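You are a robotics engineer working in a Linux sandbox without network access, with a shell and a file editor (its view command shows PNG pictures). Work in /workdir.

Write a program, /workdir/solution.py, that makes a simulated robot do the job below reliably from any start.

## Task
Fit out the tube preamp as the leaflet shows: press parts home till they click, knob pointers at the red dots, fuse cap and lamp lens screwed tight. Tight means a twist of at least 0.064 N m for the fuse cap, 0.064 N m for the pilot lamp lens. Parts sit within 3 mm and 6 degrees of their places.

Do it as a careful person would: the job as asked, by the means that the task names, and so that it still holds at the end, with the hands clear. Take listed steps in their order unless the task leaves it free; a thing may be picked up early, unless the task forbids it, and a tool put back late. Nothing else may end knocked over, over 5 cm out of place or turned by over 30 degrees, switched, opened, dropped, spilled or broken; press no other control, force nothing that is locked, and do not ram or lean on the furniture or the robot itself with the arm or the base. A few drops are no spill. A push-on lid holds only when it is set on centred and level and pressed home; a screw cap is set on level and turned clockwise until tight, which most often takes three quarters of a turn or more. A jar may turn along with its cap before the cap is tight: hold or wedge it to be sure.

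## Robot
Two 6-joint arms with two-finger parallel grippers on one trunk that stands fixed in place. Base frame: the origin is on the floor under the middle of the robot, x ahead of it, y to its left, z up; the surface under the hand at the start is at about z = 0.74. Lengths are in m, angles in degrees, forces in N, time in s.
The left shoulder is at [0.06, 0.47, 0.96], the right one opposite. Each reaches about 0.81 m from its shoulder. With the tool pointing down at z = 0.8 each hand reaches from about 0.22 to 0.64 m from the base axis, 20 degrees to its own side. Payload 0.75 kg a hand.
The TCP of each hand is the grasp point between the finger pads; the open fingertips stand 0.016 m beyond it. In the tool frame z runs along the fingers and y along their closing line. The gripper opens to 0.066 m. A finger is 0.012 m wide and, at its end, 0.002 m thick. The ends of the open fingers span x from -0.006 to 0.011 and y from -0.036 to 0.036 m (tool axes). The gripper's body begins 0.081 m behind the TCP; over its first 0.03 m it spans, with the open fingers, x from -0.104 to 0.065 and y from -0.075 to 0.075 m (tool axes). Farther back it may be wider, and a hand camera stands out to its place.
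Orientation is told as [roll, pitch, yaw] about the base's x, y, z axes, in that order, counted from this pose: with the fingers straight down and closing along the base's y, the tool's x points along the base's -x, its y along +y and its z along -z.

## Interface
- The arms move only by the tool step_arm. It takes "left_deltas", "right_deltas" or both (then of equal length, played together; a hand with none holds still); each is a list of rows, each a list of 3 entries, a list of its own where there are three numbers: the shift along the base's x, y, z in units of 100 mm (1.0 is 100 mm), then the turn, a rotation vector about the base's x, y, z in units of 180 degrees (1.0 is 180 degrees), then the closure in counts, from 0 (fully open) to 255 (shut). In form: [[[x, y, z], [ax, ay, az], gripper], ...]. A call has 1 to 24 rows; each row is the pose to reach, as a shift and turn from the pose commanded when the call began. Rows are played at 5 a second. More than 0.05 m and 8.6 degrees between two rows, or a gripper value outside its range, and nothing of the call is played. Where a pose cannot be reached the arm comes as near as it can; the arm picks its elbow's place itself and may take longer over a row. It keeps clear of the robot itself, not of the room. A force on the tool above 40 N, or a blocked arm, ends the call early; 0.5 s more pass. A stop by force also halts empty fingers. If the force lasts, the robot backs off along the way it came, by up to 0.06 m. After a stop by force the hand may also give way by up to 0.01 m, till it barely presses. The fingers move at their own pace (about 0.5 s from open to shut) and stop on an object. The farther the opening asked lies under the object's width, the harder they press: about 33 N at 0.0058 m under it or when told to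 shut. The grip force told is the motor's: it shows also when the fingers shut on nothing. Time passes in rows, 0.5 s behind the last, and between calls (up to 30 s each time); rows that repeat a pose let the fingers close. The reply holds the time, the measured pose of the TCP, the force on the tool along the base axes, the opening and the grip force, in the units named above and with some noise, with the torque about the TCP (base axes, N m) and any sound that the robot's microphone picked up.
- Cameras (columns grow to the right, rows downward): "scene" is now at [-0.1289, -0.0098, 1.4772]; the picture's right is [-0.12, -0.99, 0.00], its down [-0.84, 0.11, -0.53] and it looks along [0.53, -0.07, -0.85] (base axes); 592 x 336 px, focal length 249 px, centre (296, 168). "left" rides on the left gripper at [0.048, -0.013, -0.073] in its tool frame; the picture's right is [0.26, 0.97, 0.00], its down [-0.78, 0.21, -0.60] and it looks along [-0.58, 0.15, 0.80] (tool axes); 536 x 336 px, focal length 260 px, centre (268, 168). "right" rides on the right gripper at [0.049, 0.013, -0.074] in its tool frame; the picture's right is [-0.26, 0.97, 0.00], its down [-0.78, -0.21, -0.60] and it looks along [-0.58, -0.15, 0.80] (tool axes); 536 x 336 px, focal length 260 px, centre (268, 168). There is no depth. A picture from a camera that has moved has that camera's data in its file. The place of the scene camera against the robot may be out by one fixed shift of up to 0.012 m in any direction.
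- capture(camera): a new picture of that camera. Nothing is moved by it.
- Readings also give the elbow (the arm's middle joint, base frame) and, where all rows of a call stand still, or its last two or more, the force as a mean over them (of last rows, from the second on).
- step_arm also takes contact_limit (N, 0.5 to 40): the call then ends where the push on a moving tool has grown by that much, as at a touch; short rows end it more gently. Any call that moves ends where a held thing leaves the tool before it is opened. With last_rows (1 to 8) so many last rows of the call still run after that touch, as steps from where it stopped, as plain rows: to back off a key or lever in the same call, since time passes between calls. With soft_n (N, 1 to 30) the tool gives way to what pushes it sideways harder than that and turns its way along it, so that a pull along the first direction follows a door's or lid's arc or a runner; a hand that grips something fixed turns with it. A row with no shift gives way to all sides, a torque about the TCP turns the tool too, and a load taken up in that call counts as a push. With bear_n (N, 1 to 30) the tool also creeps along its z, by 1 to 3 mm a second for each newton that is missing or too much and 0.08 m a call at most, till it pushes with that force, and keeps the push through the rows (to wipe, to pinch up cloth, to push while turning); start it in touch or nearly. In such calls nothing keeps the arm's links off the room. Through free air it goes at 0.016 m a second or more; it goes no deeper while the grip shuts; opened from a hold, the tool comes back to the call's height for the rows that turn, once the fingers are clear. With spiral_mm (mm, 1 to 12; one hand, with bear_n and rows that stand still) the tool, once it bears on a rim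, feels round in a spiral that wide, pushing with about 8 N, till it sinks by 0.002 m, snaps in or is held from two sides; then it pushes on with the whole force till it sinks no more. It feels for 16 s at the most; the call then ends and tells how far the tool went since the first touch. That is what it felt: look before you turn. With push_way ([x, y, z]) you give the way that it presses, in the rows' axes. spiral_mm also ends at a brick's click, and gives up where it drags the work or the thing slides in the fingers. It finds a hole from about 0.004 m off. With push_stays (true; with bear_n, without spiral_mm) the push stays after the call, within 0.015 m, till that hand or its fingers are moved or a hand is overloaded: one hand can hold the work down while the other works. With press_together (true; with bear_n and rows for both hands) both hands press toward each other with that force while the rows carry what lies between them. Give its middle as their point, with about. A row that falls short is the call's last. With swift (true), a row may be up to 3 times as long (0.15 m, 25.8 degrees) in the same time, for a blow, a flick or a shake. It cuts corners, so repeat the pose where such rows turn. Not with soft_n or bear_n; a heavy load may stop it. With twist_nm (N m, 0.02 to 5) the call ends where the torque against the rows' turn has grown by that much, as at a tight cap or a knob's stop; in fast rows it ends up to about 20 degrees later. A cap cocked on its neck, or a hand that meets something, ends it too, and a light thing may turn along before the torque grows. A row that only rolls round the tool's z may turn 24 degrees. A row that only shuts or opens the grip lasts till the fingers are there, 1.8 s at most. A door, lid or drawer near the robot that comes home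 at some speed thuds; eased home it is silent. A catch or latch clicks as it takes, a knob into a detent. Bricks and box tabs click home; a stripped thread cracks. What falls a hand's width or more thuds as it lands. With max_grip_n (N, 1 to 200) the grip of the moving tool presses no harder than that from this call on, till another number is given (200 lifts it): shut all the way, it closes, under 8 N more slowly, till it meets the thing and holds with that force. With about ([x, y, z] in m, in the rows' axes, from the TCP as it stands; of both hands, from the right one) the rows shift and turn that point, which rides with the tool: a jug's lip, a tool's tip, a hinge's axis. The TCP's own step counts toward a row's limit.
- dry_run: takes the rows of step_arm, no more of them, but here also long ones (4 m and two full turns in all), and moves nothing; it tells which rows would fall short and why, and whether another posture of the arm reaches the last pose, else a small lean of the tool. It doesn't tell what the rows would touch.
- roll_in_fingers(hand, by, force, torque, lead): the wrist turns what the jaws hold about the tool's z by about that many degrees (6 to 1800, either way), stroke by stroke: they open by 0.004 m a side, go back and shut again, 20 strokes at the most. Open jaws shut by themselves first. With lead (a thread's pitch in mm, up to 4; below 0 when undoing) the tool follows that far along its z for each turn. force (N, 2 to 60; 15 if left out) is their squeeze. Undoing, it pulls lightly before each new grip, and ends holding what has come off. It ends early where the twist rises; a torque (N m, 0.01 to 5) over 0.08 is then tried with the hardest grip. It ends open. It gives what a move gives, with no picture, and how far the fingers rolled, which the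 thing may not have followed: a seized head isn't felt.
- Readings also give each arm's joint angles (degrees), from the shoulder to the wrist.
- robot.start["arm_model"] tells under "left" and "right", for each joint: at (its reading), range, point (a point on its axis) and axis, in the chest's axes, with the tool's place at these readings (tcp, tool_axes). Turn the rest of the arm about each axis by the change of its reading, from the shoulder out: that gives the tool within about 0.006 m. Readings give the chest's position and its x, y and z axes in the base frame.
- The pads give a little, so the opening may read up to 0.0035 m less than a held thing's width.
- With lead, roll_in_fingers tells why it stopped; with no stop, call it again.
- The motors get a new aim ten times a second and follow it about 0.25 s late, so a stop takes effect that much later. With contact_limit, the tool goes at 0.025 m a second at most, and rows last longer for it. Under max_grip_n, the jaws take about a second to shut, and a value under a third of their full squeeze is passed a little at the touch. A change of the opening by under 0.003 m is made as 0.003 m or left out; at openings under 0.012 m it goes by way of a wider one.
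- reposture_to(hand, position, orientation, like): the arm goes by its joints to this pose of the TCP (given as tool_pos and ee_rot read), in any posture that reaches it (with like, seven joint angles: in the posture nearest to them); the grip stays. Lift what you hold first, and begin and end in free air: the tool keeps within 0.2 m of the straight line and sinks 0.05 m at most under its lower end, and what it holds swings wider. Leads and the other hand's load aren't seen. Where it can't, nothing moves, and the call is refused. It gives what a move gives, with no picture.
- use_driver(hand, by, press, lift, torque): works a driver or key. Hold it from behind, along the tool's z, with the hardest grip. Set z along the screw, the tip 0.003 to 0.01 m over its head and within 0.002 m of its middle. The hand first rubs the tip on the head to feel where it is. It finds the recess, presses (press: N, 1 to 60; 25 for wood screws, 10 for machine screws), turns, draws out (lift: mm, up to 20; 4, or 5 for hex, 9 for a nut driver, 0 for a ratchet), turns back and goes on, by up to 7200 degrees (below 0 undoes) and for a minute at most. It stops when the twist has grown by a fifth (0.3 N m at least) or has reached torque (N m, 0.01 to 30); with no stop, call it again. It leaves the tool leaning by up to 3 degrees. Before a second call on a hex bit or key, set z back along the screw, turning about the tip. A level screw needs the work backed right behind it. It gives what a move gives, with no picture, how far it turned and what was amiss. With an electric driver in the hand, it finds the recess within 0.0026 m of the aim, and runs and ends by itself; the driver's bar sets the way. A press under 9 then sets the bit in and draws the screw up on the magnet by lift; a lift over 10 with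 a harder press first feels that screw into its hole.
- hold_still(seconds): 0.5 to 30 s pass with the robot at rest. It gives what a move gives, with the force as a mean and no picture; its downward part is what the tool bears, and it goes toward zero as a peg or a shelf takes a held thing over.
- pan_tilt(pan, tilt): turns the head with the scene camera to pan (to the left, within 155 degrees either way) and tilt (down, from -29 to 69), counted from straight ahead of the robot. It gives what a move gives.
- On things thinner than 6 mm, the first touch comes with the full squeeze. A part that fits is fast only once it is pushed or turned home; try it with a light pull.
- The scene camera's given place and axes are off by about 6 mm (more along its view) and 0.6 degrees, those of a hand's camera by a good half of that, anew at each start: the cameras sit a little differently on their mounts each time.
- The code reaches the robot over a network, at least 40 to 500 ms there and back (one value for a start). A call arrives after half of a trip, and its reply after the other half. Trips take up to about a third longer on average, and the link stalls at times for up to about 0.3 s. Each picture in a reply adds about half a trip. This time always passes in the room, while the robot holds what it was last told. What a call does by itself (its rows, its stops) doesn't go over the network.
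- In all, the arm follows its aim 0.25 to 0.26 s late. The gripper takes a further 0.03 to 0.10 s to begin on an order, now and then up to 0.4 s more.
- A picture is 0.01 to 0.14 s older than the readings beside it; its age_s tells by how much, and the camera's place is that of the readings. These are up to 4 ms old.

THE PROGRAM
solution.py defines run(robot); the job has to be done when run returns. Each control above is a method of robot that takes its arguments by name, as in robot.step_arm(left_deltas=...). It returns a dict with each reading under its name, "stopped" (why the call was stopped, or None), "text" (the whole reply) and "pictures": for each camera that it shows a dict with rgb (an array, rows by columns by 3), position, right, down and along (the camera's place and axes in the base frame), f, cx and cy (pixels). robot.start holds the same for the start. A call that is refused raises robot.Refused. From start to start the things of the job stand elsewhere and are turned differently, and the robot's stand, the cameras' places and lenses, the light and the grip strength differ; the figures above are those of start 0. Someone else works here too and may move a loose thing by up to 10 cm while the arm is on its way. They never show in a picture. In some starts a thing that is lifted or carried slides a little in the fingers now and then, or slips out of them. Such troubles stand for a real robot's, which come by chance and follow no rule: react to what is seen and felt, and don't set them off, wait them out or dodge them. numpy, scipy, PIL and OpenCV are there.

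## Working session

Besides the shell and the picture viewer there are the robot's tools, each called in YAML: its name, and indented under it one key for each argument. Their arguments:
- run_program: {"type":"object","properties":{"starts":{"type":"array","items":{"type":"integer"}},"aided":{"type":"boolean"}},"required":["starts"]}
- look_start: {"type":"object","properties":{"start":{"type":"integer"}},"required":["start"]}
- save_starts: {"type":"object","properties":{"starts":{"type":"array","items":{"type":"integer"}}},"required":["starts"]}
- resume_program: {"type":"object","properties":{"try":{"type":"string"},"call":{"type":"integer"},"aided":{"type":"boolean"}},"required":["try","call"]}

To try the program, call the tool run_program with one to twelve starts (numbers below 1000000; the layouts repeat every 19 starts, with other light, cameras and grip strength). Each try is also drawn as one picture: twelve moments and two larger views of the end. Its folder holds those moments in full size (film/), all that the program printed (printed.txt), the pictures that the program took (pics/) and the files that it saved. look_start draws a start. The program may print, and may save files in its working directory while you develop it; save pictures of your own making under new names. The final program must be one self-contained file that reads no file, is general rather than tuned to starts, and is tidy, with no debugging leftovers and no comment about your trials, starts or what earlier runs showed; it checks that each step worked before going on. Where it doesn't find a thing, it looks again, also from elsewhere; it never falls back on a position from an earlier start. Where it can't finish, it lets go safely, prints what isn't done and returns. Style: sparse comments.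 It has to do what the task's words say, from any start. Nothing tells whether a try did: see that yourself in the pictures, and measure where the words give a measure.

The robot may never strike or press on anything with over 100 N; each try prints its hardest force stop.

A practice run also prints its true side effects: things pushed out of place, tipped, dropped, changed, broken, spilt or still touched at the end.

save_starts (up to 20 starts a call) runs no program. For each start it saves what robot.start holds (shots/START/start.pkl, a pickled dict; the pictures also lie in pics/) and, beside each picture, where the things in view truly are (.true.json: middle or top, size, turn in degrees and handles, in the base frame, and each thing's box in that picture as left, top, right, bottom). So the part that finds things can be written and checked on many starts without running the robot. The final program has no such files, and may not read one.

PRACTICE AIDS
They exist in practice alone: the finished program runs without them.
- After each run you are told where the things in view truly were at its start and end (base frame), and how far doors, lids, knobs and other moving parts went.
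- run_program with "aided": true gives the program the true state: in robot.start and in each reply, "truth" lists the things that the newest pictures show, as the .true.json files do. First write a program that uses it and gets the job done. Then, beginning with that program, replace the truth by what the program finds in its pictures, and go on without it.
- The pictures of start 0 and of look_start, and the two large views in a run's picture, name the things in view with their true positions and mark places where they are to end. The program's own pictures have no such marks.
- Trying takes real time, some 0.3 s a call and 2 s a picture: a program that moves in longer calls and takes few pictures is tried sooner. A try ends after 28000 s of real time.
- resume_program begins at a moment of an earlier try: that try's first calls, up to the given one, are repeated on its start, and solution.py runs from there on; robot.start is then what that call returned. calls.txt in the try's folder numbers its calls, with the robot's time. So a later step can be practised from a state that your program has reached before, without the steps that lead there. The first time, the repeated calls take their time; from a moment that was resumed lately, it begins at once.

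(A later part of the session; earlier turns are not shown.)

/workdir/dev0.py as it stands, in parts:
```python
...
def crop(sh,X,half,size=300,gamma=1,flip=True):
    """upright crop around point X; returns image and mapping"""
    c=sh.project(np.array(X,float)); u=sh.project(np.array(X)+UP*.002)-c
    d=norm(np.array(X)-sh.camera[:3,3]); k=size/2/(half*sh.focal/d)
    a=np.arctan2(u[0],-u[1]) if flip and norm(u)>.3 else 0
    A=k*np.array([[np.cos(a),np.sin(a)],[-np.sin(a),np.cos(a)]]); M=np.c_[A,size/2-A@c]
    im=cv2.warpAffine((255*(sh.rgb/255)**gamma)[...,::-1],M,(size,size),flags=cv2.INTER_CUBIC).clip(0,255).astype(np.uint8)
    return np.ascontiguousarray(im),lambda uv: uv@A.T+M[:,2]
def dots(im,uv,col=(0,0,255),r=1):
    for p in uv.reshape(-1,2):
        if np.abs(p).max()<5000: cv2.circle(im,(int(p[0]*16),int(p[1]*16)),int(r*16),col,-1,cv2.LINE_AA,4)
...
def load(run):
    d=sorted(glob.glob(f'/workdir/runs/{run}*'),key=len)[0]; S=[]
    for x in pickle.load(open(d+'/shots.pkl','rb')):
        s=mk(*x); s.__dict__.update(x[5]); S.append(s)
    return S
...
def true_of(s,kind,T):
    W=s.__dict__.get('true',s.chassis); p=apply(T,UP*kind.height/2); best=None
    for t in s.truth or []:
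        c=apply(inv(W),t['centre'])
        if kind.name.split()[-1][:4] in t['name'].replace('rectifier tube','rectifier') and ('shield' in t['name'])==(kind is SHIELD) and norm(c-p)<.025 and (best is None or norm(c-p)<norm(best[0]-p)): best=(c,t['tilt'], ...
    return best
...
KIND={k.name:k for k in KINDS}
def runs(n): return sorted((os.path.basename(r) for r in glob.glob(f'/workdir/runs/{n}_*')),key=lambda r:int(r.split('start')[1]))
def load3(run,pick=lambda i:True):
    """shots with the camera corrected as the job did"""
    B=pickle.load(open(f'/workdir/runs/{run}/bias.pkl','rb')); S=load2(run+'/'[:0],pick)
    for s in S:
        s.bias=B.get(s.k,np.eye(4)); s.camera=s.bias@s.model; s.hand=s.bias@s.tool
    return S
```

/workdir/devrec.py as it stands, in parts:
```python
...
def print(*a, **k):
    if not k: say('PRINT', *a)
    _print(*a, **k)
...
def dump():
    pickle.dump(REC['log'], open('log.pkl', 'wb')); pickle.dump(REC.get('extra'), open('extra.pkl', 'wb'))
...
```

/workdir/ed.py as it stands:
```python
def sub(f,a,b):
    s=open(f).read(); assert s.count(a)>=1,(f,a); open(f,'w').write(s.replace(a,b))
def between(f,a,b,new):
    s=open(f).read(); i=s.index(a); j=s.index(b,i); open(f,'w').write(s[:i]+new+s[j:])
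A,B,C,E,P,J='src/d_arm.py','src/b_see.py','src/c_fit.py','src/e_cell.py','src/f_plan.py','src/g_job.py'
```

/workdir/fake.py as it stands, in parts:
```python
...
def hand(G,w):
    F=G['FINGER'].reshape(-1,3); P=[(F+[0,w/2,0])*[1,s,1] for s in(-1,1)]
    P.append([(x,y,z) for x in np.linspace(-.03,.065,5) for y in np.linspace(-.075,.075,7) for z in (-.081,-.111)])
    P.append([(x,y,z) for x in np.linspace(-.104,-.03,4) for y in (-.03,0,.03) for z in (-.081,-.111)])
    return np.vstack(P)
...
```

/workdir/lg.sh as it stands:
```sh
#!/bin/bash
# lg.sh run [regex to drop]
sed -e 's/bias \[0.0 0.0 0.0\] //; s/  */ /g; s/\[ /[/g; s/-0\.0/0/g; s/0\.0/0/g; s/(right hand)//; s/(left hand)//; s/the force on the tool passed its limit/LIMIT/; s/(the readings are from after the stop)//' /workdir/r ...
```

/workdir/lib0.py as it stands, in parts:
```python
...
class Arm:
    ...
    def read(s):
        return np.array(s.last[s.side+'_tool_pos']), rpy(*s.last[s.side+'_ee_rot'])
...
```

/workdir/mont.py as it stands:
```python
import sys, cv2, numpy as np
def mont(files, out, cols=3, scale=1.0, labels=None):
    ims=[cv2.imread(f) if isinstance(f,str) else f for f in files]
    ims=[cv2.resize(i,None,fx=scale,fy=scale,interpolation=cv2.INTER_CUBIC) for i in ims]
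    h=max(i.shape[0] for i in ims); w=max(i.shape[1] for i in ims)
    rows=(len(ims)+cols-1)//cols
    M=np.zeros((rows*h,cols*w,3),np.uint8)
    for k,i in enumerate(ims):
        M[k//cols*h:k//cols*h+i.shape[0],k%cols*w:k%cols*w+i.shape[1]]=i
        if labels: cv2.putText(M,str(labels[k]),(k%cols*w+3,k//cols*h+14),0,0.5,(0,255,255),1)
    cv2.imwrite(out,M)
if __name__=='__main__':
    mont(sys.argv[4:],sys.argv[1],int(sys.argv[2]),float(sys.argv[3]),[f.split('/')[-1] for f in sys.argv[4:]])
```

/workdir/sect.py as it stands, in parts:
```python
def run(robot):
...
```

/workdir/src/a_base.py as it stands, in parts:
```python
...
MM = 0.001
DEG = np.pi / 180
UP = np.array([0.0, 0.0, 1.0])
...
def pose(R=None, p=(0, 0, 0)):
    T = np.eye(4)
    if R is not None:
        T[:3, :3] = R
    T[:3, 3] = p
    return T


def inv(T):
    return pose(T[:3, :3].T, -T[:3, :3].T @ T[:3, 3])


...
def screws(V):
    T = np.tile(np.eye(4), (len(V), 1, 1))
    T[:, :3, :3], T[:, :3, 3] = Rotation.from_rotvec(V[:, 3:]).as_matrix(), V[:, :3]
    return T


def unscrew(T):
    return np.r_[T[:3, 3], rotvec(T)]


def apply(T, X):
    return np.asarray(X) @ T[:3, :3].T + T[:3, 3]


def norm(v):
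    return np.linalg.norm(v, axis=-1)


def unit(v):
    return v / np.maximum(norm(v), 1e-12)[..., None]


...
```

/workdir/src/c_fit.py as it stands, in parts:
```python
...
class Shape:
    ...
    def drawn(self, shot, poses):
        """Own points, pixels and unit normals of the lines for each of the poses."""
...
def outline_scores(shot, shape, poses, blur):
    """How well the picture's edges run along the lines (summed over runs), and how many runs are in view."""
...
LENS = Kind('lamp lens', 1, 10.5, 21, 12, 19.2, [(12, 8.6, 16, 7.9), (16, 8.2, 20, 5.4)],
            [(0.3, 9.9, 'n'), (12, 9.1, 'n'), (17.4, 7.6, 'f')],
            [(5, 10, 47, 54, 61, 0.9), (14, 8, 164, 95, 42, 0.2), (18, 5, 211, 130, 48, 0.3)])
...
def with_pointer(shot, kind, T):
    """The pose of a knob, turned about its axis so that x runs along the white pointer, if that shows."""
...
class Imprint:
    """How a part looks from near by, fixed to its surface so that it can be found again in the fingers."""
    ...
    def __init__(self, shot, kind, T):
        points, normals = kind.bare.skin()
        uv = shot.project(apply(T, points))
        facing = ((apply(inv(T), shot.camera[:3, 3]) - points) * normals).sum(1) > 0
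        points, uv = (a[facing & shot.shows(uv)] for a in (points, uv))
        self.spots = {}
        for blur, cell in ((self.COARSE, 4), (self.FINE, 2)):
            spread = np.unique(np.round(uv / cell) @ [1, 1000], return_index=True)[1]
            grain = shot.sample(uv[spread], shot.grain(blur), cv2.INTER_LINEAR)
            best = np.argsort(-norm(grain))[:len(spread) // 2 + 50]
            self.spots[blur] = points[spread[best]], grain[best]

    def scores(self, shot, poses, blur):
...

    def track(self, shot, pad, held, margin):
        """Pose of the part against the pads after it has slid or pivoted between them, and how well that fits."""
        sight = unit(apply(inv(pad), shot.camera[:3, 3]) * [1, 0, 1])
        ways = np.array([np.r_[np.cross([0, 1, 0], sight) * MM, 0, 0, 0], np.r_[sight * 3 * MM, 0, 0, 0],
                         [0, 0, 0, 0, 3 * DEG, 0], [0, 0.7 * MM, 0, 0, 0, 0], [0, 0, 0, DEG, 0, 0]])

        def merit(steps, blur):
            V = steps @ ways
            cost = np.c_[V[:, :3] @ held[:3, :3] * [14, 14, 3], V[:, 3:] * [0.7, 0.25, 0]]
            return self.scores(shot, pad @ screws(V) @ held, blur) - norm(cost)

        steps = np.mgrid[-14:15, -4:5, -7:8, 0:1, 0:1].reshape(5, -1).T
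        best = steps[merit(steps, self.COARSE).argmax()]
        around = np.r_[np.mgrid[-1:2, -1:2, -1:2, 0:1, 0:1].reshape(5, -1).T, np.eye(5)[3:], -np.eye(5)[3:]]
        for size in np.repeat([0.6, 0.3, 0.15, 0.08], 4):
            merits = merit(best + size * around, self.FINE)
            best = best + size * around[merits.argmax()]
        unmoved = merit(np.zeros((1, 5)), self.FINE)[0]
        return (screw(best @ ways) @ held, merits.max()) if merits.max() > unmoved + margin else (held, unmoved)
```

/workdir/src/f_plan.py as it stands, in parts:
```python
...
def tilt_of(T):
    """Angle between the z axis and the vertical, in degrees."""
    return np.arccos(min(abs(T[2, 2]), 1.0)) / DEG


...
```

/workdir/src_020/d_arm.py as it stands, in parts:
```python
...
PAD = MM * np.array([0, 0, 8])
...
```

```bash
cd /workdir && python3 - <<'E'
from ed import *
sub(C,'''    def track(self, shot, pad, held, margin):
        """Pose of the part against the pads after it has slid or pivoted between them, and how well that fits."""
''','''    def track(self, shot, pad, held, touched):
        """Pose of the part against the pads. It may have slid along its axis or, after a touch, pivoted."""
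        firm, margin = (FIRM1, MARG1) if touched else (FIRM0, MARG0)
''')
sub(C,"cost = np.c_[V[:, :3] @ held[:3, :3] * [14, 14, 3], V[:, 3:] * [0.7, 0.25, 0]]","cost = np.c_[V[:, :3] @ held[:3, :3] * [14 * firm, 14 * firm, AXIAL], V[:, 3:] * [0.7 * firm, 0.25 * firm, 0]]")
E
cat > t27.py <<'E'
from dev0 import *
import dev0,collections
from multiprocessing import Pool
VAR=eval(sys.argv[1])
def one(run):
    S=load3(run,lambda d:d['tag'] in('at','shut','high','down')); out=[]; st={}
    for s in S:
        if s.tag=='at': ref=s; continue
        ld=[p for p in s.parts if p[3]]
        if not ld: continue
        kind=KIND[ld[0][0]]; pad=s.hand@pose(None,PAD)
        if s.tag=='shut': n=0
        else: n+=1
        row=[]
        for name,(f0,m0,f1,m1,ax,refresh) in VAR.items():
            dev0.FIRM0,dev0.MARG0,dev0.FIRM1,dev0.MARG1,dev0.AXIAL=f0,m0,f1,m1,ax
            if n==0: st[name]=Imprint(ref,kind,ld[0][1]),pose(None,-PAD)@s.held
            imp,held=st[name]
            h,m=imp.track(s,pad,held,n>1); T=with_pointer(s,kind,pad@h); d=unscrew(h@inv(held)); h=inv(pad)@T
            st[name]=(Imprint(s,kind,T) if refresh or n==0 else imp),h
            tr=true_of(s,kind,T); e=(apply(T,UP*kind.height/2)-tr[0])/MM if tr else np.full(3,np.nan)
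            u=unit(s.hand[:2,2]-s.hand[:2,0]*2)
            row.append((m,d[0]/MM,d[2]/MM,d[4]/DEG,e[:2]@u,e[:2]@[-u[1],u[0]],e[2],tilt_of(T),tr[1] if tr else np.nan))
        out.append((run[4:],s.t,kind.name,s.tag,n,norm(s.bias-np.eye(4)).max()>0,np.array(row)))
        s.blurs={}
    return out
if __name__=='__main__':
    with Pool(2) as p: R=sum(p.map(one,runs('020'),1),[])
    pickle.dump((VAR,R),open('trk.pkl','wb'))
E
cat > t28.py <<'E'
import pickle,numpy as np,warnings; warnings.simplefilter('ignore')
np.set_printoptions(precision=2,suppress=True,linewidth=220)
VAR,R=pickle.load(open('trk.pkl','rb'))
for k in dict.fromkeys(r[2] for r in R):
    for ph,f in(('carry',lambda n:n==1),('touch',lambda n:n>1)):
        X=np.array([r[6] for r in R if r[2]==k and f(r[4]) and (r[5] or 'lens' in k or 'cap' in k)])
        if not len(X): continue
        o=[]
        for i,name in enumerate(VAR):
            x=X[:,i]; mv=np.abs(x[:,1:4]/[1,1,3]).max(1)
            o.append('%s m%.2f mv%2d/%2d r%+.1f±%.1f z%+.1f±%.1f tl%.1f'%(name,x[:,0].mean(),(mv>0).sum(),(mv>1).sum(),np.nanmean(x[:,4]),np.nanstd(x[:,4]),np.nanmean(x[:,6]),np.nanstd(x[:,6]),np.sqrt(np.nanmean((x[:,7]-x[:,8])**2))))
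        print('%-6s %s %3d '%(k.split()[0][:6] if 'cap' not in k else 'cap',ph,len(X)),' | '.join(o))
E
time python3 t27.py "dict(old=(1,.06,1,.015,3,0),a=(3,.04,1,.015,3,1),b=(3,.04,2,.005,6,1))"; python3 t28.py
```

```text
input  carry  17  old m0.68 mv17/ 2 r-0.5±0.5 z+0.8±0.6 tl0.5 | a m0.68 mv17/ 2 r-0.5±0.5 z+0.7±0.6 tl0.5 | b m0.68 mv17/ 2 r-0.5±0.5 z+0.8±0.6 tl0.5
input  touch  29  old m0.67 mv29/ 5 r-0.8±0.6 z+0.7±0.6 tl0.5 | a m0.87 mv29/ 6 r-0.5±0.5 z+0.6±0.6 tl0.4 | b m0.86 mv29/ 5 r-0.5±0.5 z+0.7±0.6 tl0.4
small  carry  43  old m0.62 mv43/ 0 r+0.0±0.5 z+0.0±0.5 tl0.4 | a m0.62 mv43/ 0 r-0.0±0.5 z+0.1±0.6 tl0.4 | b m0.62 mv43/ 0 r-0.0±0.5 z+0.1±0.5 tl0.4
small  touch  74  old m0.64 mv74/ 2 r-0.1±0.6 z+0.2±0.4 tl0.5 | a m0.80 mv74/ 1 r-0.1±0.6 z+0.2±0.5 tl0.6 | b m0.80 mv74/ 0 r-0.1±0.6 z+0.2±0.4 tl0.5
tube   carry  68  old m0.66 mv68/ 1 r-0.2±0.9 z+0.3±1.3 tl0.4 | a m0.66 mv68/ 1 r-0.3±0.9 z+0.4±1.2 tl0.4 | b m0.66 mv68/ 1 r-0.3±0.9 z+0.4±1.2 tl0.4
tube   touch  35  old m0.66 mv35/ 4 r+0.3±1.2 z-0.1±1.1 tl0.6 | a m0.71 mv35/ 4 r+0.2±1.3 z-0.3±1.6 tl0.5 | b m0.70 mv35/ 3 r+0.2±1.3 z-0.3±1.6 tl0.5
fuse   carry  12  old m0.66 mv12/ 0 r+0.1±0.6 z-0.3±1.2 tl0.9 | a m0.66 mv12/ 0 r-0.0±0.7 z-0.3±1.1 tl0.4 | b m0.66 mv12/ 0 r-0.0±0.7 z-0.3±1.1 tl0.4
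fuse   touch  25  old m0.65 mv25/ 1 r+0.0±0.4 z-0.2±0.9 tl1.6 | a m0.92 mv25/ 0 r+0.3±0.6 z+0.1±0.8 tl0.9 | b m0.92 mv25/ 0 r+0.3±0.6 z+0.1±0.8 tl1.0
lamp   carry  14  old m0.59 mv14/ 1 r+nan±nan z+nan±nan tlnan | a m0.59 mv14/ 1 r+nan±nan z+nan±nan tlnan | b m0.59 mv14/ 1 r+nan±nan z+nan±nan tlnan
lamp   touch  51  old m0.53 mv51/20 r+nan±nan z+nan±nan tlnan | a m0.84 mv51/ 9 r+nan±nan z+nan±nan tlnan | b m0.83 mv51/ 6 r+nan±nan z+nan±nan tlnan
cap    carry  12  old m0.70 mv12/ 0 r+nan±nan z+nan±nan tlnan | a m0.70 mv12/ 0 r+nan±nan z+nan±nan tlnan | b m0.70 mv12/ 0 r+nan±nan z+nan±nan tlnan
cap    touch  18  old m0.67 mv18/ 1 r+0.2±0.0 z+0.1±0.0 tl0.4 | a m0.81 mv18/ 0 r+0.2±0.0 z+0.1±0.0 tl0.4 | b m0.81 mv18/ 0 r+0.2±0.0 z+0.1±0.0 tl0.4
gain   carry  27  old m0.87 mv27/ 0 r-0.5±0.5 z+0.5±0.5 tl0.3 | a m0.87 mv27/ 0 r-0.6±0.5 z+0.6±0.5 tl0.4 | b m0.87 mv27/ 0 r-0.6±0.5 z+0.6±0.5 tl0.3
gain   touch  55  old m0.76 mv55/22 r-1.1±0.9 z+0.8±0.7 tl3.4 | a m0.88 mv55/19 r-1.1±0.7 z+0.9±0.7 tl3.6 | b m0.87 mv55/16 r-0.8±0.7 z+0.7±0.7 tl4.2
level  carry  24  old m0.78 mv24/ 1 r+0.0±0.6 z-0.0±0.4 tl0.5 | a m0.78 mv24/ 1 r-0.0±0.6 z+0.0±0.5 tl0.5 | b m0.78 mv24/ 1 r+0.0±0.6 z+0.0±0.5 tl0.5
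level  touch  33  old m0.75 mv33/ 4 r-0.2±0.8 z+0.1±0.7 tl3.6 | a m0.89 mv33/ 8 r-0.5±0.9 z+0.3±0.6 tl1.3 | b m0.88 mv33/ 4 r-0.1±0.5 z+0.2±0.6 tl4.3
real	4m43.032s
user	9m17.502s
sys	0m3.940s
```

```bash
cd /workdir && cat > t29.py <<'E'
import pickle,numpy as np,warnings; warnings.simplefilter('ignore')
VAR,R=pickle.load(open('trk.pkl','rb'))
for r in R:
    X=r[6]
    if r[4]>0 and (np.nanmax(np.r_[0,np.abs(X[:,7]-X[:,8])])>3 or np.nanmax(np.r_[0,np.abs(X[:,6])])>3.2 and r[5] or ('lens' in r[2] and np.abs(X[1:,1:4]/[1,1,3]).max()>1)):
        print('%-7s %4d %-6s %s%d'%(r[0],r[1],r[2][:6],r[3],r[4]),' | '.join('%.2f d%4.1f %4.1f %4.0f r%4.1f z%4.1f t%2.0f'%(*x[:5],*x[6:8]) for x in X),'/%.0f'%X[0,8])
E
python3 t29.py | sed 's/r nan z nan//g'
```

```text
start1   707 lamp l high2 0.50 d 1.6  0.9    7  t 7 | 0.81 d-0.3  3.0   -2  t 2 | 0.80 d 0.2  2.5   -1  t 0 /nan
start1   714 lamp l high3 0.44 d-1.5  1.3    1  t 1 | 0.69 d-1.6  2.2    7  t 3 | 0.63 d-1.2  1.4    5  t 3 /nan
start1   718 lamp l down4 0.49 d 1.8 -1.1    5  t 4 | 0.82 d 1.0 -0.5   -1  t 5 | 0.80 d 0.5  0.5   -1  t 5 /nan
start1   749 lamp l down9 0.48 d 4.4 -4.1    6  t 6 | 0.70 d 3.2 -2.2    0  t 6 | 0.65 d 3.3 -2.3    0  t 6 /nan
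start1   760 lamp l high11 0.48 d-0.8  0.6    1  t 0 | 0.73 d-0.9  0.8    4  t 7 | 0.70 d-0.6  0.2    2  t 9 /nan
start1  1305 level  high2 0.83 d 0.1 -0.7    2 r 0.1 z-0.8 t 2 | 0.92 d 0.3 -0.9    4 r-0.4 z-0.0 t 4 | 0.90 d 0.2 -0.9    3 r-0.2 z-0.2 t 3 /6
start1  1357 gain k high3 0.72 d-0.0 -0.0    0 r-2.2 z 0.4 t 2 | 0.85 d-0.0 -0.0    0 r-2.1 z 0.5 t 3 | 0.85 d-0.0 -0.0    0 r-1.9 z 0.4 t 3 /0
start1  1491 gain k high2 0.83 d-0.0  0.0    0 r 0.1 z 0.1 t 0 | 0.88 d 0.2 -1.1    6 r-0.9 z 1.2 t 6 | 0.86 d 0.1 -0.9    5 r-0.7 z 1.0 t 5 /6
start4   795 lamp l high1 0.50 d 2.4 -0.1    7  t 7 | 0.46 d 0.3  2.0    0  t 0 | 0.45 d 0.4  1.8   -0  t 0 /nan
start4   907 lamp l high14 0.48 d 0.8  2.2    0  t 1 | 0.78 d 0.8  1.8   -1  t 8 | 0.77 d 0.6  2.1   -1  t 9 /nan
start21 1424 gain k down2 0.67 d 1.1 -1.3    3 r-1.5 z 1.5 t 3 | 0.65 d 1.3 -1.5    3 r-1.7 z 1.7 t 3 | 0.63 d 1.0 -1.0    2 r-1.3 z 1.2 t 2 /14
start21 1427 gain k high3 0.59 d 0.0  0.0    0 r-1.2 z 1.6 t 3 | 0.90 d 0.0  0.0    0 r-1.3 z 1.8 t 3 | 0.90 d 0.0  0.0    0 r-1.0 z 1.3 t 2 /14
start21 1435 gain k high4 0.54 d-0.5  0.5    4 r-0.8 z 0.6 t 4 | 0.85 d 0.0  0.0    0 r-1.2 z 1.0 t 1 | 0.85 d 0.0  0.0    0 r-0.7 z 0.5 t 2 /13
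start21 1440 gain k down5 0.55 d 0.1 -1.0    7 r-2.0 z 2.4 t 7 | 0.88 d 0.0  0.0    0 r-1.4 z 1.4 t 5 | 0.87 d 0.0  0.0    0 r-0.9 z 1.0 t 6 /10
start24  645 lamp l down5 0.56 d-0.4  1.1    6  t 4 | 0.68 d-2.5  3.3    1  t 5 | 0.64 d-1.9  2.4    2  t 4 /nan
start24  677 lamp l down9 0.51 d 0.0  0.0    4  t 3 | 0.78 d-1.0  1.0    1  t 7 | 0.75 d-0.8  0.4   -0  t 7 /nan
start24 1043 gain k high3 0.73 d 0.0  0.0    0 r 0.2 z 0.5 t 0 | 0.86 d 0.5 -1.1    6 r-0.7 z 1.8 t 6 | 0.84 d 0.2 -0.6    5 r-0.2 z 1.2 t 4 /7
start24 1046 gain k down4 0.75 d 0.7 -1.7    8 r-1.9 z 1.9 t 9 | 0.93 d 0.0  0.0    0 r-1.6 z 1.5 t 7 | 0.93 d 0.0  0.0    0 r-1.1 z 0.8 t 5 /9
start24 1114 level  down3 0.83 d 0.0  0.0    0 r-0.2 z-1.0 t 1 | 0.94 d 0.0  0.0    0 r-0.5 z-0.5 t 3 | 0.94 d 0.0  0.0    0 r-0.3 z-0.8 t 2 /4
start24 1150 gain k high2 0.76 d-0.1 -0.8    6 r-0.5 z-1.2 t 5 | 0.83 d 0.0 -1.2    5 r-0.8 z-0.9 t 5 | 0.81 d-0.1 -1.1    3 r-0.4 z-0.9 t 3 /6
start24 1173 gain k down4 0.64 d 0.0 -1.0    8 r-1.7 z 0.8 t 9 | 0.81 d 0.0 -0.7    9 r-1.8 z 1.0 t 8 | 0.78 d-0.2 -0.6    9 r-1.2 z 0.9 t 6 /10
start25 1069 gain k down4 0.82 d 0.3 -1.1    7 r-0.2 z 0.5 t 7 | 0.89 d 0.3 -0.9    4 r-0.1 z 0.2 t 5 | 0.87 d 0.1 -0.7    3 r 0.4 z-0.1 t 2 /7
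start25 1134 level  down2 0.62 d 0.0  0.0    0 r 1.2 z-1.2 t 1 | 0.85 d 0.4 -1.6    8 r 0.0 z 0.3 t 7 | 0.82 d 0.3 -1.4    7 r 0.2 z 0.1 t 6 /9
start26  920 tube s high1 0.35 d-1.0  7.8    0 r 2.0 z-7.6 t 2 | 0.34 d-0.3  6.9    0 r 1.3 z-6.6 t 2 | 0.33 d-0.2  6.7    0 r 1.2 z-6.4 t 2 /2
start26  924 tube s down2 0.46 d-0.2 -6.4   -2 r 2.0 z-1.4 t 2 | 0.61 d-0.0 -0.0   -0 r 0.7 z-6.9 t 1 | 0.60 d-0.0 -0.0   -0 r 0.6 z-6.6 t 1 /1
start26 1412 gain k down2 0.79 d 0.6 -1.4    4 r-0.2 z 0.9 t 4 | 0.81 d 0.6 -2.0   10 r-1.0 z 1.9 t10 | 0.76 d 0.6 -1.4    4 r-0.4 z 1.3 t 4 /10
start26 1414 gain k high3 0.79 d-0.2 -0.1    6 r-1.1 z 1.2 t10 | 0.96 d-0.0  0.0   -0 r-1.7 z 2.0 t11 | 0.96 d-0.0  0.0    0 r-1.1 z 1.4 t 4 /10
start26 1423 gain k high4 0.67 d-0.0  0.0   -0 r-0.7 z 0.9 t 2 | 0.80 d-0.0  0.0   -0 r-1.4 z 1.5 t 1 | 0.80 d-0.0  0.0    0 r-0.8 z 1.0 t 7 /5
start26 1446 gain k down5 0.65 d 0.7 -2.5    7 r-2.8 z 3.3 t 6 | 0.88 d-0.0 -0.8    1 r-2.1 z 2.3 t 1 | 0.87 d-0.1 -0.6    1 r-1.3 z 1.5 t 6 /6
start26 1522 level  down2 0.64 d-0.0 -0.0   -0 r-0.5 z-0.8 t 0 | 0.93 d 0.3 -0.6    3 r-0.9 z 0.6 t 3 | 0.92 d 0.1 -0.4    2 r-0.7 z 0.3 t 2 /4
start26 1617 level  high2 0.75 d 0.0 -0.7   11 r-0.9 z 1.3 t10 | 0.79 d 0.3 -1.1   10 r-1.2 z 1.6 t 9 | 0.75 d 0.1 -1.0    7 r-0.8 z 1.4 t 6 /13
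start27  806 lamp l high2 0.45 d 1.3 13.3   -0  t 1 | 0.43 d 0.6 10.4   -2  t 2 | 0.39 d 1.0  9.3   -3  t 2 /nan
start27 1223 gain k down4 0.66 d 0.2 -0.4    3 r-0.6 z-0.1 t 2 | 0.81 d 0.1 -1.0   10 r-1.1 z 0.8 t 9 | 0.74 d-0.0  0.0    0 r 0.1 z-0.6 t 2 /11
start28 1254 gain k high2 0.70 d-0.0 -0.0    0 r-0.0 z-0.5 t 1 | 0.70 d-0.0 -0.0    0 r-0.0 z-0.5 t 1 | 0.70 d-0.0 -0.0    0 r-0.0 z-0.5 t 1 /9
start28 1258 gain k down3 0.70 d 0.6 -2.6   11 r-1.3 z 1.2 t12 | 0.86 d-0.0 -0.0   -0 r 0.5 z-1.6 t 0 | 0.86 d-0.0 -0.0   -0 r 0.5 z-1.6 t 0 /11
start28 1426 level  down2 0.61 d 0.3 -1.6   13 r-1.9 z 1.3 t12 | 0.70 d 0.3 -1.6   13 r-1.7 z 0.9 t12 | 0.64 d-0.1 -0.9    1 r 0.3 z-0.0 t 0 /14
start28 1429 level  high3 0.69 d-0.2  0.4   -1 r-2.3 z 1.4 t11 | 0.91 d-0.0  0.0   -0 r-2.5 z 1.3 t13 | 0.92 d-0.0 -0.0   -0 r-0.5 z 0.4 t 1 /12
start28 1437 level  high4 0.67 d-0.0  0.0   -0 r-1.9 z 0.6 t 1 | 0.81 d-0.0  0.0    0 r-2.1 z 0.5 t 0 | 0.82 d-0.1 -0.0    0 r 0.1 z 0.0 t11 /2
start28 1452 level  down5 0.38 d-0.0  0.0   -0 r-1.1 z 0.2 t 1 | 0.63 d 0.3 -0.6   14 r-3.0 z 1.2 t14 | 0.47 d 0.1  0.3   -0 r 0.9 z-0.7 t11 /17
start29 1074 level  down3 0.80 d-0.0  0.0    0 r 1.1 z-0.6 t 0 | 0.91 d-0.0  0.0    0 r 0.7 z-0.7 t 2 | 0.91 d-0.0  0.0    0 r 0.7 z-0.7 t 2 /4
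start29 1134 gain k down2 0.80 d-0.0  0.0    0 r 0.3 z-0.1 t 0 | 0.84 d 0.2 -0.4    3 r-0.1 z 0.3 t 3 | 0.83 d 0.0 -0.2    2 r 0.1 z 0.1 t 2 /4
start30  388 small  down4 0.61 d 0.0 -0.8   -3 r-0.5 z 0.8 t 3 | 0.61 d-0.8 -2.2   -7 r 0.2 z 2.5 t 7 | 0.57 d 0.1  0.1   -2 r-0.5 z 0.3 t 2 /3
start30 1217 gain k high2 0.78 d 0.2 -1.4    8 r-0.8 z 0.1 t 7 | 0.78 d 0.4 -1.6    7 r-0.8 z 0.2 t 6 | 0.75 d 0.7 -1.5    2 r-0.7 z 0.1 t 2 /9
start30 1222 gain k down3 0.69 d-0.0 -0.0    0 r-1.3 z 1.0 t 0 | 0.86 d-0.0 -0.0    0 r-1.3 z 1.2 t 2 | 0.86 d-0.0 -0.0   -0 r-1.2 z 1.1 t 6 /1
start30 1296 level  high2 0.78 d 0.2 -0.9    7 r 0.1 z-0.1 t 7 | 0.82 d 0.2 -0.9    8 r 0.0 z-0.1 t 8 | 0.79 d 0.5 -1.2    2 r 0.2 z 0.1 t 1 /9
start30 1300 level  down3 0.72 d-0.0  0.0   -0 r 0.1 z 0.5 t 0 | 0.88 d-0.0  0.0    0 r-0.0 z 0.5 t 1 | 0.88 d-0.0  0.0   -0 r 0.1 z 0.7 t 6 /2
start31 1099 level  down2 0.86 d-0.0 -0.0    0 r 0.4 z-1.3 t 1 | 0.94 d 0.2 -0.4    3 r-0.6 z-0.1 t 3 | 0.93 d 0.1 -0.5    1 r-0.3 z-0.3 t 1 /4
```

```bash
cd /workdir && python3 - <<'E'
from ed import *
sub(C,"        self.spots = {}\n","        self.shape, self.spots = kind.bare, {}\n")
sub(C,"            return self.scores(shot, pad @ screws(V) @ held, blur) - norm(cost)\n","""            poses = pad @ screws(V) @ held
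            total, seen = outline_scores(shot, self.shape, poses, 0.6 + 0.5 * blur) if WO else (0, 0)
            return self.scores(shot, poses, blur) + WO * total / (seen + 2) - norm(cost)
""")
s=open('t27.py').read()
s=s.replace("(f0,m0,f1,m1,ax,refresh)","(f0,m0,f1,m1,ax,refresh,dev0.WO)").replace("S=load3(run,lambda d:d['tag'] in('at','shut','high','down'))","S=load3(run,lambda d:d['tag'] in('at','shut','high','down') and d['step'].startswith(eval(sys.argv[2])))")
open('t27.py','w').write(s)
s=open('t28.py').read().replace("(mv>0)","(mv>.01)"); open('t28.py','w').write(s)
E
time python3 t27.py "dict(a=(3,.04,.5,.015,3,1,0),o5=(3,.04,1,.015,3,1,.6),o1=(3,.06,1,.02,5,1,1.2),n1=(3,.06,1,.02,5,0,1))" "('knob','lens','cap')"; python3 t28.py
```

```text
lamp   carry  14  a m0.59 mv 1/ 1 r+nan±nan z+nan±nan tlnan | o5 m0.89 mv 2/ 1 r+nan±nan z+nan±nan tlnan | o1 m1.21 mv 6/ 2 r+nan±nan z+nan±nan tlnan | n1 m1.09 mv 3/ 1 r+nan±nan z+nan±nan tlnan
lamp   touch  51  a m0.85 mv22/12 r+nan±nan z+nan±nan tlnan | o5 m1.16 mv31/ 8 r+nan±nan z+nan±nan tlnan | o1 m1.50 mv31/10 r+nan±nan z+nan±nan tlnan | n1 m1.09 mv39/14 r+nan±nan z+nan±nan tlnan
cap    carry  12  a m0.70 mv 0/ 0 r+nan±nan z+nan±nan tlnan | o5 m0.98 mv 2/ 0 r+nan±nan z+nan±nan tlnan | o1 m1.28 mv 6/ 0 r+nan±nan z+nan±nan tlnan | n1 m1.17 mv 4/ 0 r+nan±nan z+nan±nan tlnan
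cap    touch  18  a m0.81 mv11/ 0 r+0.2±0.0 z+0.1±0.0 tl0.4 | o5 m1.07 mv14/ 0 r+0.2±0.0 z+0.1±0.0 tl0.4 | o1 m1.35 mv13/ 0 r-0.0±0.0 z+0.6±0.0 tl1.9 | n1 m1.09 mv11/ 3 r+0.2±0.0 z+0.1±0.0 tl0.4
gain   carry  27  a m0.87 mv 0/ 0 r-0.6±0.5 z+0.6±0.5 tl0.4 | o5 m1.22 mv 1/ 0 r-0.6±0.6 z+0.6±0.6 tl0.4 | o1 m1.58 mv 1/ 0 r-0.6±0.5 z+0.6±0.5 tl0.4 | n1 m1.45 mv 1/ 0 r-0.6±0.5 z+0.6±0.5 tl0.4
gain   touch  55  a m0.89 mv23/19 r-1.2±0.8 z+0.9±0.8 tl3.5 | o5 m1.21 mv31/19 r-0.9±0.7 z+0.6±0.5 tl2.0 | o1 m1.56 mv35/23 r-0.7±0.6 z+0.6±0.6 tl0.5 | n1 m1.32 mv41/24 r-0.8±0.7 z+0.5±0.7 tl0.6
level  carry  24  a m0.78 mv 1/ 1 r-0.0±0.6 z+0.0±0.5 tl0.5 | o5 m1.11 mv 1/ 1 r+0.0±0.6 z+0.0±0.5 tl0.5 | o1 m1.44 mv 1/ 1 r+0.1±0.6 z-0.1±0.5 tl0.5 | n1 m1.33 mv 1/ 1 r+0.1±0.6 z-0.1±0.5 tl0.5
level  touch  33  a m0.90 mv12/ 9 r-0.5±0.9 z+0.4±0.6 tl1.0 | o5 m1.21 mv17/10 r-0.1±0.6 z-0.1±0.7 tl0.7 | o1 m1.55 mv19/10 r+0.1±0.7 z-0.4±0.9 tl0.7 | n1 m1.28 mv19/12 r+0.1±0.8 z-0.5±1.1 tl0.7
real	2m45.469s
user	5m14.493s
sys	0m1.829s
```

```bash
cd /workdir && sed -i 's/out.append((run\[4:\],s.t,kind.name,s.tag,n,norm(s.bias-np.eye(4)).max()>0,np.array(row)))/out.append((run[4:],s.t,kind.name,s.tag,n,norm(s.bias-np.eye(4)).max()>0,np.array(row),s.k,T))/' t27.py && time python3 t27.py "dict(a=(3,.04,1,.015,3,1,0),o1=(3,.06,1,.02,5,1,1.),o2=(3,.08,1.5,.03,8,1,1.))" "('tube','shiel','trans','recti','fuse','lens')"; python3 t28.py; python3 t29.py | sed 's/r nan z nan//g'
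```

```text
input  carry  17  a m0.68 mv 4/ 2 r-0.5±0.5 z+0.7±0.6 tl0.5 | o1 m1.25 mv 4/ 2 r-0.3±0.5 z+0.6±0.5 tl0.5 | o2 m1.24 mv 4/ 2 r-0.4±0.5 z+0.6±0.5 tl0.5
input  touch  29  a m0.87 mv13/ 6 r-0.5±0.5 z+0.6±0.6 tl0.4 | o1 m1.44 mv17/ 5 r+0.0±0.5 z+0.3±0.5 tl0.5 | o2 m1.44 mv15/ 5 r-0.1±0.4 z+0.3±0.5 tl0.5
small  carry  43  a m0.62 mv 0/ 0 r-0.0±0.5 z+0.1±0.6 tl0.4 | o1 m0.96 mv 4/ 1 r+0.1±0.5 z+0.0±0.7 tl0.5 | o2 m0.96 mv 1/ 0 r+0.0±0.5 z+0.0±0.6 tl0.4
small  touch  74  a m0.80 mv10/ 1 r-0.1±0.6 z+0.2±0.5 tl0.6 | o1 m1.23 mv33/ 5 r+0.1±0.6 z+0.1±0.7 tl1.3 | o2 m1.22 mv28/ 4 r+0.0±0.5 z+0.1±0.5 tl0.5
tube   carry  68  a m0.66 mv 1/ 1 r-0.3±0.9 z+0.4±1.2 tl0.4 | o1 m1.17 mv 5/ 1 r-0.4±0.8 z+0.4±0.7 tl0.6 | o2 m1.17 mv 4/ 1 r-0.4±0.8 z+0.3±0.7 tl0.5
tube   touch  35  a m0.71 mv 8/ 4 r+0.2±1.3 z-0.3±1.6 tl0.5 | o1 m1.21 mv29/ 5 r-0.1±0.8 z-0.2±0.8 tl0.7 | o2 m1.21 mv24/ 5 r-0.1±0.7 z-0.1±0.8 tl0.7
fuse   carry  12  a m0.66 mv 0/ 0 r-0.0±0.7 z-0.3±1.1 tl0.4 | o1 m0.81 mv 0/ 0 r-0.0±0.8 z-0.1±1.3 tl0.6 | o2 m0.80 mv 0/ 0 r+0.0±0.7 z-0.2±1.2 tl0.6
fuse   touch  25  a m0.92 mv 2/ 0 r+0.3±0.6 z+0.1±0.8 tl0.9 | o1 m1.10 mv 8/ 4 r+0.9±0.7 z-1.3±0.8 tl1.1 | o2 m1.09 mv 5/ 4 r+0.9±0.7 z-1.2±0.7 tl0.9
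lamp   carry  14  a m0.59 mv 1/ 1 r+nan±nan z+nan±nan tlnan | o1 m1.09 mv 3/ 1 r+nan±nan z+nan±nan tlnan | o2 m1.07 mv 1/ 1 r+nan±nan z+nan±nan tlnan
lamp   touch  51  a m0.84 mv19/ 9 r+nan±nan z+nan±nan tlnan | o1 m1.39 mv33/10 r+nan±nan z+nan±nan tlnan | o2 m1.38 mv26/10 r+nan±nan z+nan±nan tlnan
start1   707 lamp l high2 0.81 d-0.3  3.0   -2  t 2 | 1.37 d-0.2  3.0   -1  t 2 | 1.36 d-0.2  3.0   -1  t 2 /nan
start1   714 lamp l high3 0.69 d-1.6  2.2    7  t 3 | 1.20 d-1.0  1.3    7  t 2 | 1.19 d-1.1  1.2    7  t 2 /nan
start1   718 lamp l down4 0.82 d 1.0 -0.5   -1  t 5 | 1.39 d 0.3  1.2    1  t 2 | 1.40 d 0.7  0.6    2  t 2 /nan
start1   732 lamp l high8 0.85 d-0.1  0.7   -0  t 6 | 1.36 d-0.3  1.1   -0  t 2 | 1.37 d-0.1  0.5   -1  t 2 /nan
start1   749 lamp l down9 0.70 d 3.2 -2.2    0  t 6 | 1.27 d 3.0 -1.8    2  t 0 | 1.22 d 2.8 -1.4    1  t 1 /nan
start1   760 lamp l high11 0.73 d-0.9  0.8    4  t 7 | 1.30 d-0.9  1.1    5  t 1 | 1.27 d-0.4 -0.2    5  t 1 /nan
start4   795 lamp l high1 0.46 d 0.3  2.0    0  t 0 | 1.06 d 0.3  2.5    0  t 1 | 1.05 d 0.4  2.1    0  t 1 /nan
start4   827 lamp l down4 0.79 d-0.7  0.4    0  t 6 | 1.37 d-0.4  0.1    2  t 3 | 1.37 d-0.4  0.8    3  t 3 /nan
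start4   907 lamp l high14 0.78 d 0.8  1.8   -1  t 8 | 1.27 d 0.4  3.5    1  t 1 | 1.28 d 0.6  2.6    0  t 3 /nan
start24  624 lamp l high3 0.91 d-0.0 -0.0    0  t 0 | 1.44 d-0.3  1.1    1  t 2 | 1.44 d-0.3  1.1    1  t 2 /nan
start24  645 lamp l down5 0.68 d-2.5  3.3    1  t 5 | 1.28 d-1.6  2.2    4  t 3 | 1.27 d-1.7  2.2    3  t 3 /nan
start24  677 lamp l down9 0.78 d-1.0  1.0    1  t 7 | 1.33 d-0.7  0.6    2  t 3 | 1.31 d-0.9  1.0    3  t 2 /nan
start26  920 tube s high1 0.34 d-0.3  6.9    0 r 1.3 z-6.6 t 2 | 0.64 d-0.0 -0.0   -0 r 0.8 z 0.2 t 2 | 0.64 d-0.0 -0.0   -0 r 0.8 z 0.2 t 2 /2
start26  924 tube s down2 0.61 d-0.0 -0.0   -0 r 0.7 z-6.9 t 1 | 1.08 d 0.7 -0.7   -0 r-0.3 z 0.7 t 1 | 1.09 d 0.3  0.1    0 r 0.1 z-0.1 t 0 /1
start27  806 lamp l high2 0.43 d 0.6 10.4   -2  t 2 | 0.79 d 5.5  3.4    8  t14 | 0.75 d 5.1  4.0    8  t14 /nan
start29  217 small  high3 0.78 d-0.0 -0.0    0 r-0.8 z 0.5 t 0 | 1.05 d-1.3 -1.5   -6 r 0.0 z 2.2 t 6 | 1.03 d-0.0 -0.0    0 r-0.8 z 0.5 t 0 /0
start29  238 small  down4 0.76 d-0.0 -0.0    0 r 0.6 z-0.3 t 1 | 1.14 d 0.1 -0.5   -0 r 1.2 z 1.9 t 7 | 1.04 d-0.1 -0.1   -0 r 0.7 z-0.1 t 1 /1
start29  241 small  high5 0.75 d-0.0 -0.0    0 r 0.2 z-0.1 t 1 | 1.05 d-0.0 -0.0    0 r 0.8 z 2.0 t 7 | 1.14 d-0.0 -0.0    0 r 0.3 z-0.0 t 1 /1
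start30  388 small  down4 0.61 d-0.8 -2.2   -7 r 0.2 z 2.5 t 7 | 1.05 d 0.1 -0.5   -3 r-0.4 z 0.7 t 3 | 1.04 d 0.1 -0.5   -3 r-0.4 z 0.7 t 3 /3
real	5m54.062s
user	11m26.503s
sys	0m6.585s
```

```bash
cd /workdir && cat > t30.py <<'E'
from dev0 import *
VAR,R=pickle.load(open('trk.pkl','rb')); ims=[]; lab=[]
for run,lo,hi in eval(sys.argv[1]):
    rr=[r for r in R if r[0]==run and lo<=r[1]<=hi][:8]; K={r[7]:r for r in rr}
    for s in load3('020_'+run,lambda m:m['k'] in K):
        r=K[s.k]; kind=KIND[r[2]]; im,m=crop(s,apply(s.hand,PAD),max(20*MM,kind.height*.6),200,.8); dots(im,m(kind.bare.drawn(s,r[8][None])[1]),r=.8); ims.append(im); lab.append('%s %d %s'%(run[5:],r[1],r[3]))
    while len(ims)%8: ims.append(0*im); lab.append('')
mont(ims,'v/a.png',8,labels=lab)
E
python3 t30.py "[('start1',694,750),('start4',786,830),('start27',785,830),('start24',610,680)]"; ./lg.sh 020_start27 "wall|from" 150 | grep "POWER" | head -30 | cut -c1-4,16-
```

```text
 778: move right [87 -336 -30] h20 t0 [-58 -83 24] h46 t0
 782:pre locate 0.36 0.53 [-0.8 -0.5 0.8] yaw 0 
 785:at locate 0.27 0.63 [-0.7 0.2 1.9] yaw 0 
 785:at grasp error [2.2 1.9 -0.4]
 788:at locate 0.25 0.57 [-0.3 0.1 0.4] yaw 0 
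 788:at grasp error [2.6 -0.1 3.8]
 791:at locate 0.29 0.57 [0 -0.1 0.3] yaw 0 
 791:at grasp error [0.1 1.7 2.6]
 793:shut width 19.0
 793:shut load 0.89 moved [0.6 -0.3 -0.5] tilt 1 yaw 0 
 800:high load 0.69 moved [0 0 0] tilt 1 yaw 26 bias [0.5 0.6 0.8] 
 803:down lowered [1.6 3.1 10.8] tilt 0.9 F [-8.6 -7.7 12.0]
 805:down nudged [1.6 3.1 10.8] F [-6.3 -6.7 9.4]
 806:high load 0.45 moved [1.3 13.3 -0.2] tilt 1 yaw 27 bias [0.7 0.8 0.3] 
 808:down lowered [2.4 0.4 2.0] tilt 0.7 F [2.4 3.3 4.2]
 808:down load 0.48 moved [0 0 0] tilt 1 yaw 26 bias [0.7 0.8 0.3] 
 808:down entered [2.4 0.1 2.4] F [2.4 3.3 4.2]
 810:screw heading 106 tilt 0
 818:screw start [1.7 2.3 14.8] [-0.7 2.0 3.4]
 819:screw width 19.0
 825:screw stroke [-4.0 -3.0 9.0] F [15.9 16.9 0.8] w 19.0
 831:screw start [-0.9 -0.2 -2.8] [-0.9 -0.2 -2.8]
 833:screw width 19.0
 838:screw stroke [2.0 5.0 3.0] F [11.2 11.6 -0.1] w 19.0
 844:screw start [-0.7 -0.5 -2.4] [-0.7 -0.5 -2.4]
 846:screw width 19.0
 851:screw stroke [2.0 6.0 0] F [8.3 8.0 -0.4] w 19.0
 857:screw start [-0.4 -1.6 -3.6] [-0.4 -1.6 -3.6]
 859:screw width 19.0
 865:screw stroke [6.0 7.0 2.0] F [11.4 11.7 -0.4] w 19.0
```

View /workdir/v/a.png

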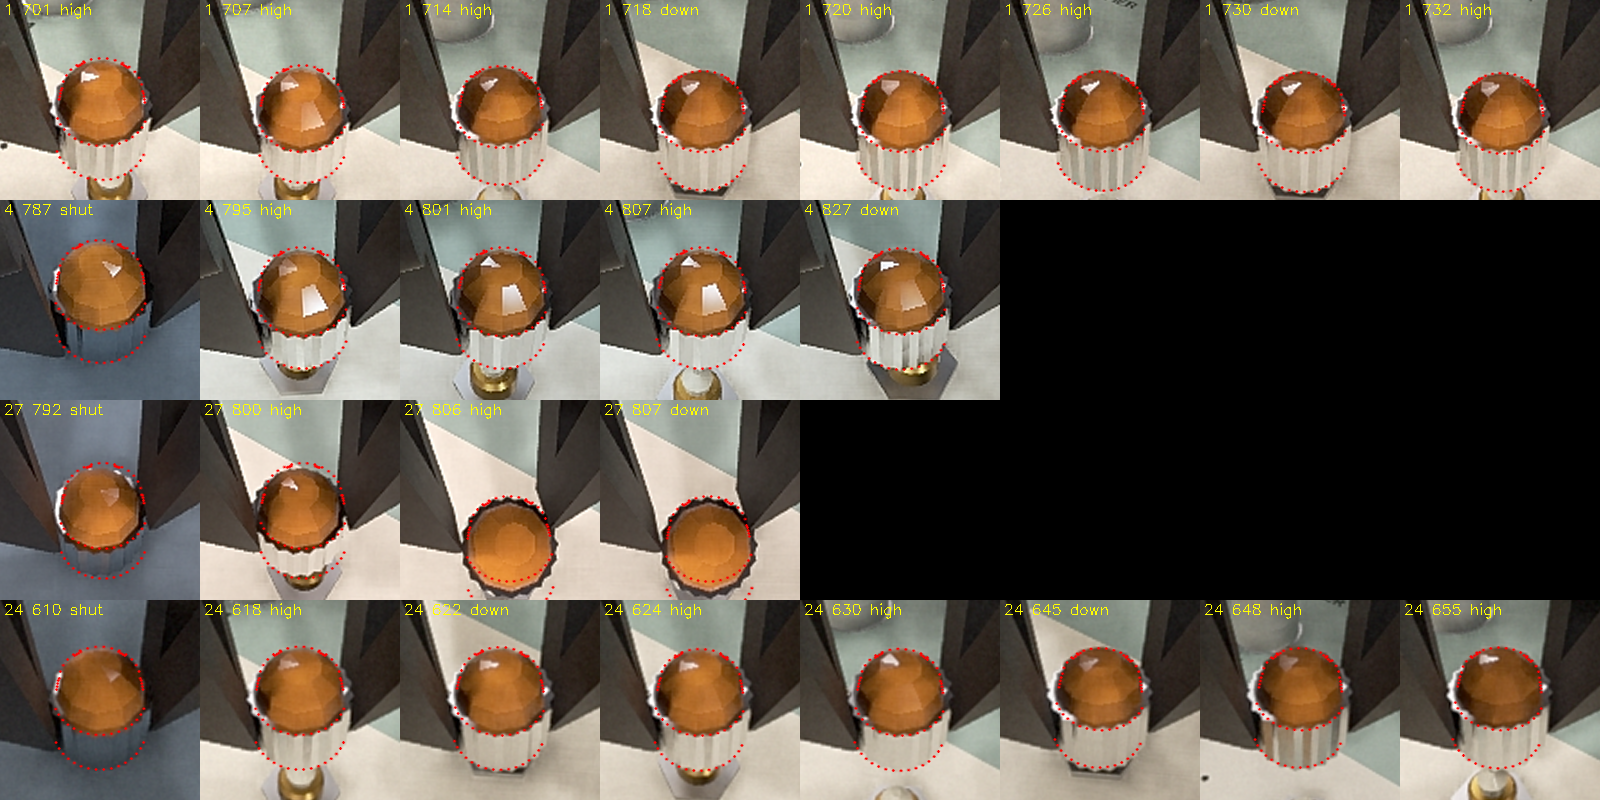

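```bash
cd /workdir && cat > t31.py <<'E'
from dev0 import *
ims=[];lab=[]
for run in runs('020'):
    S=load3(run,lambda m:m['step'].startswith(('lens','cap','fuse')) and m['tag'] in('pre','at','shut'))
    o=[]
    for i,s in enumerate(S):
        if s.tag=='shut':
            p=[p for p in s.parts if p[3]][0]; o.append('%s %s'%(p[0],(p[1][:3,3]/MM).round(1)))
            if p[0]=='lamp lens' and p[1][2,3]>-.056 and len(ims)<18 and run[9:] in('1','4','21','24','27','30'):
                pre=[x for x in S[:i] if x.tag=='pre'][-1]
                for x,ov in((pre,0),(S[i-1],0),(S[i-1],1)):
                    im,m=crop(x,apply(p[1],UP*.01),16*MM,260,.6)
                    if ov: dots(im,m(LENS.bare.drawn(x,p[1][None])[1]),r=1)
                    ims.append(im); lab.append(run[9:]+x.tag)
    print(run,*o)
mont(ims,'v/a.png',6,labels=lab)
E
python3 t31.py
```

```text
020_start1 fuse [ -48.1 -335.5  -50.9] lamp lens [  88.7 -335.3  -51. ] lamp lens [-179.8 -147.9  -62.1] fuse cap [  16.  -335.1  -50.5]
020_start4 fuse [ -49.5 -335.6  -49.3] lamp lens [  90.  -335.3  -48.9] lamp lens [-183.4 -147.9  -62.1] fuse cap [  15.6 -335.3  -48.1]
020_start21 fuse [ -50.9 -335.   -49.3] lamp lens [  87.6 -335.2  -49.5] fuse cap [  13.7 -334.9  -48.2]
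020_start22 fuse [ -50.3 -334.8  -50.2] lamp lens [  88.5 -334.4  -49.9] fuse cap [  14.1 -334.6  -49. ]
020_start24 fuse [ -51.1 -334.9  -50.1] lamp lens [  86.8 -334.8  -49.6] fuse cap [  13.9 -334.4  -48.6]
020_start25 fuse [ -51.5 -334.4  -50.3] lamp lens [  86.6 -335.1  -49.7] fuse cap [  13.  -334.4  -48.4]
020_start26 fuse [ -50.4 -334.9  -48.9] lamp lens [  88.  -334.8  -49.2] fuse cap [  14.3 -334.8  -48.3]
020_start27 fuse [ -50.  -335.2  -52.2] lamp lens [  85.3 -336.3  -46.6] fuse cap [  14.1 -335.1  -51.5]
020_start28 fuse [ -50.4 -335.   -49. ] lamp lens [  87.6 -335.2  -48.5] fuse cap [  14.6 -334.9  -48. ]
020_start29 fuse [ -52.2 -334.6  -49.4] lamp lens [  85.3 -335.1  -49.6] fuse cap [  12.8 -334.4  -48.9]
020_start30 fuse [ -50.  -335.2  -50.4] lamp lens [  87.7 -335.6  -50.7] fuse cap [  14.7 -335.1  -49.5]
020_start31 fuse [ -49.2 -334.6  -51.3] lamp lens [  87.4 -335.2  -50.7] fuse cap [  15.2 -334.7  -51. ]
```

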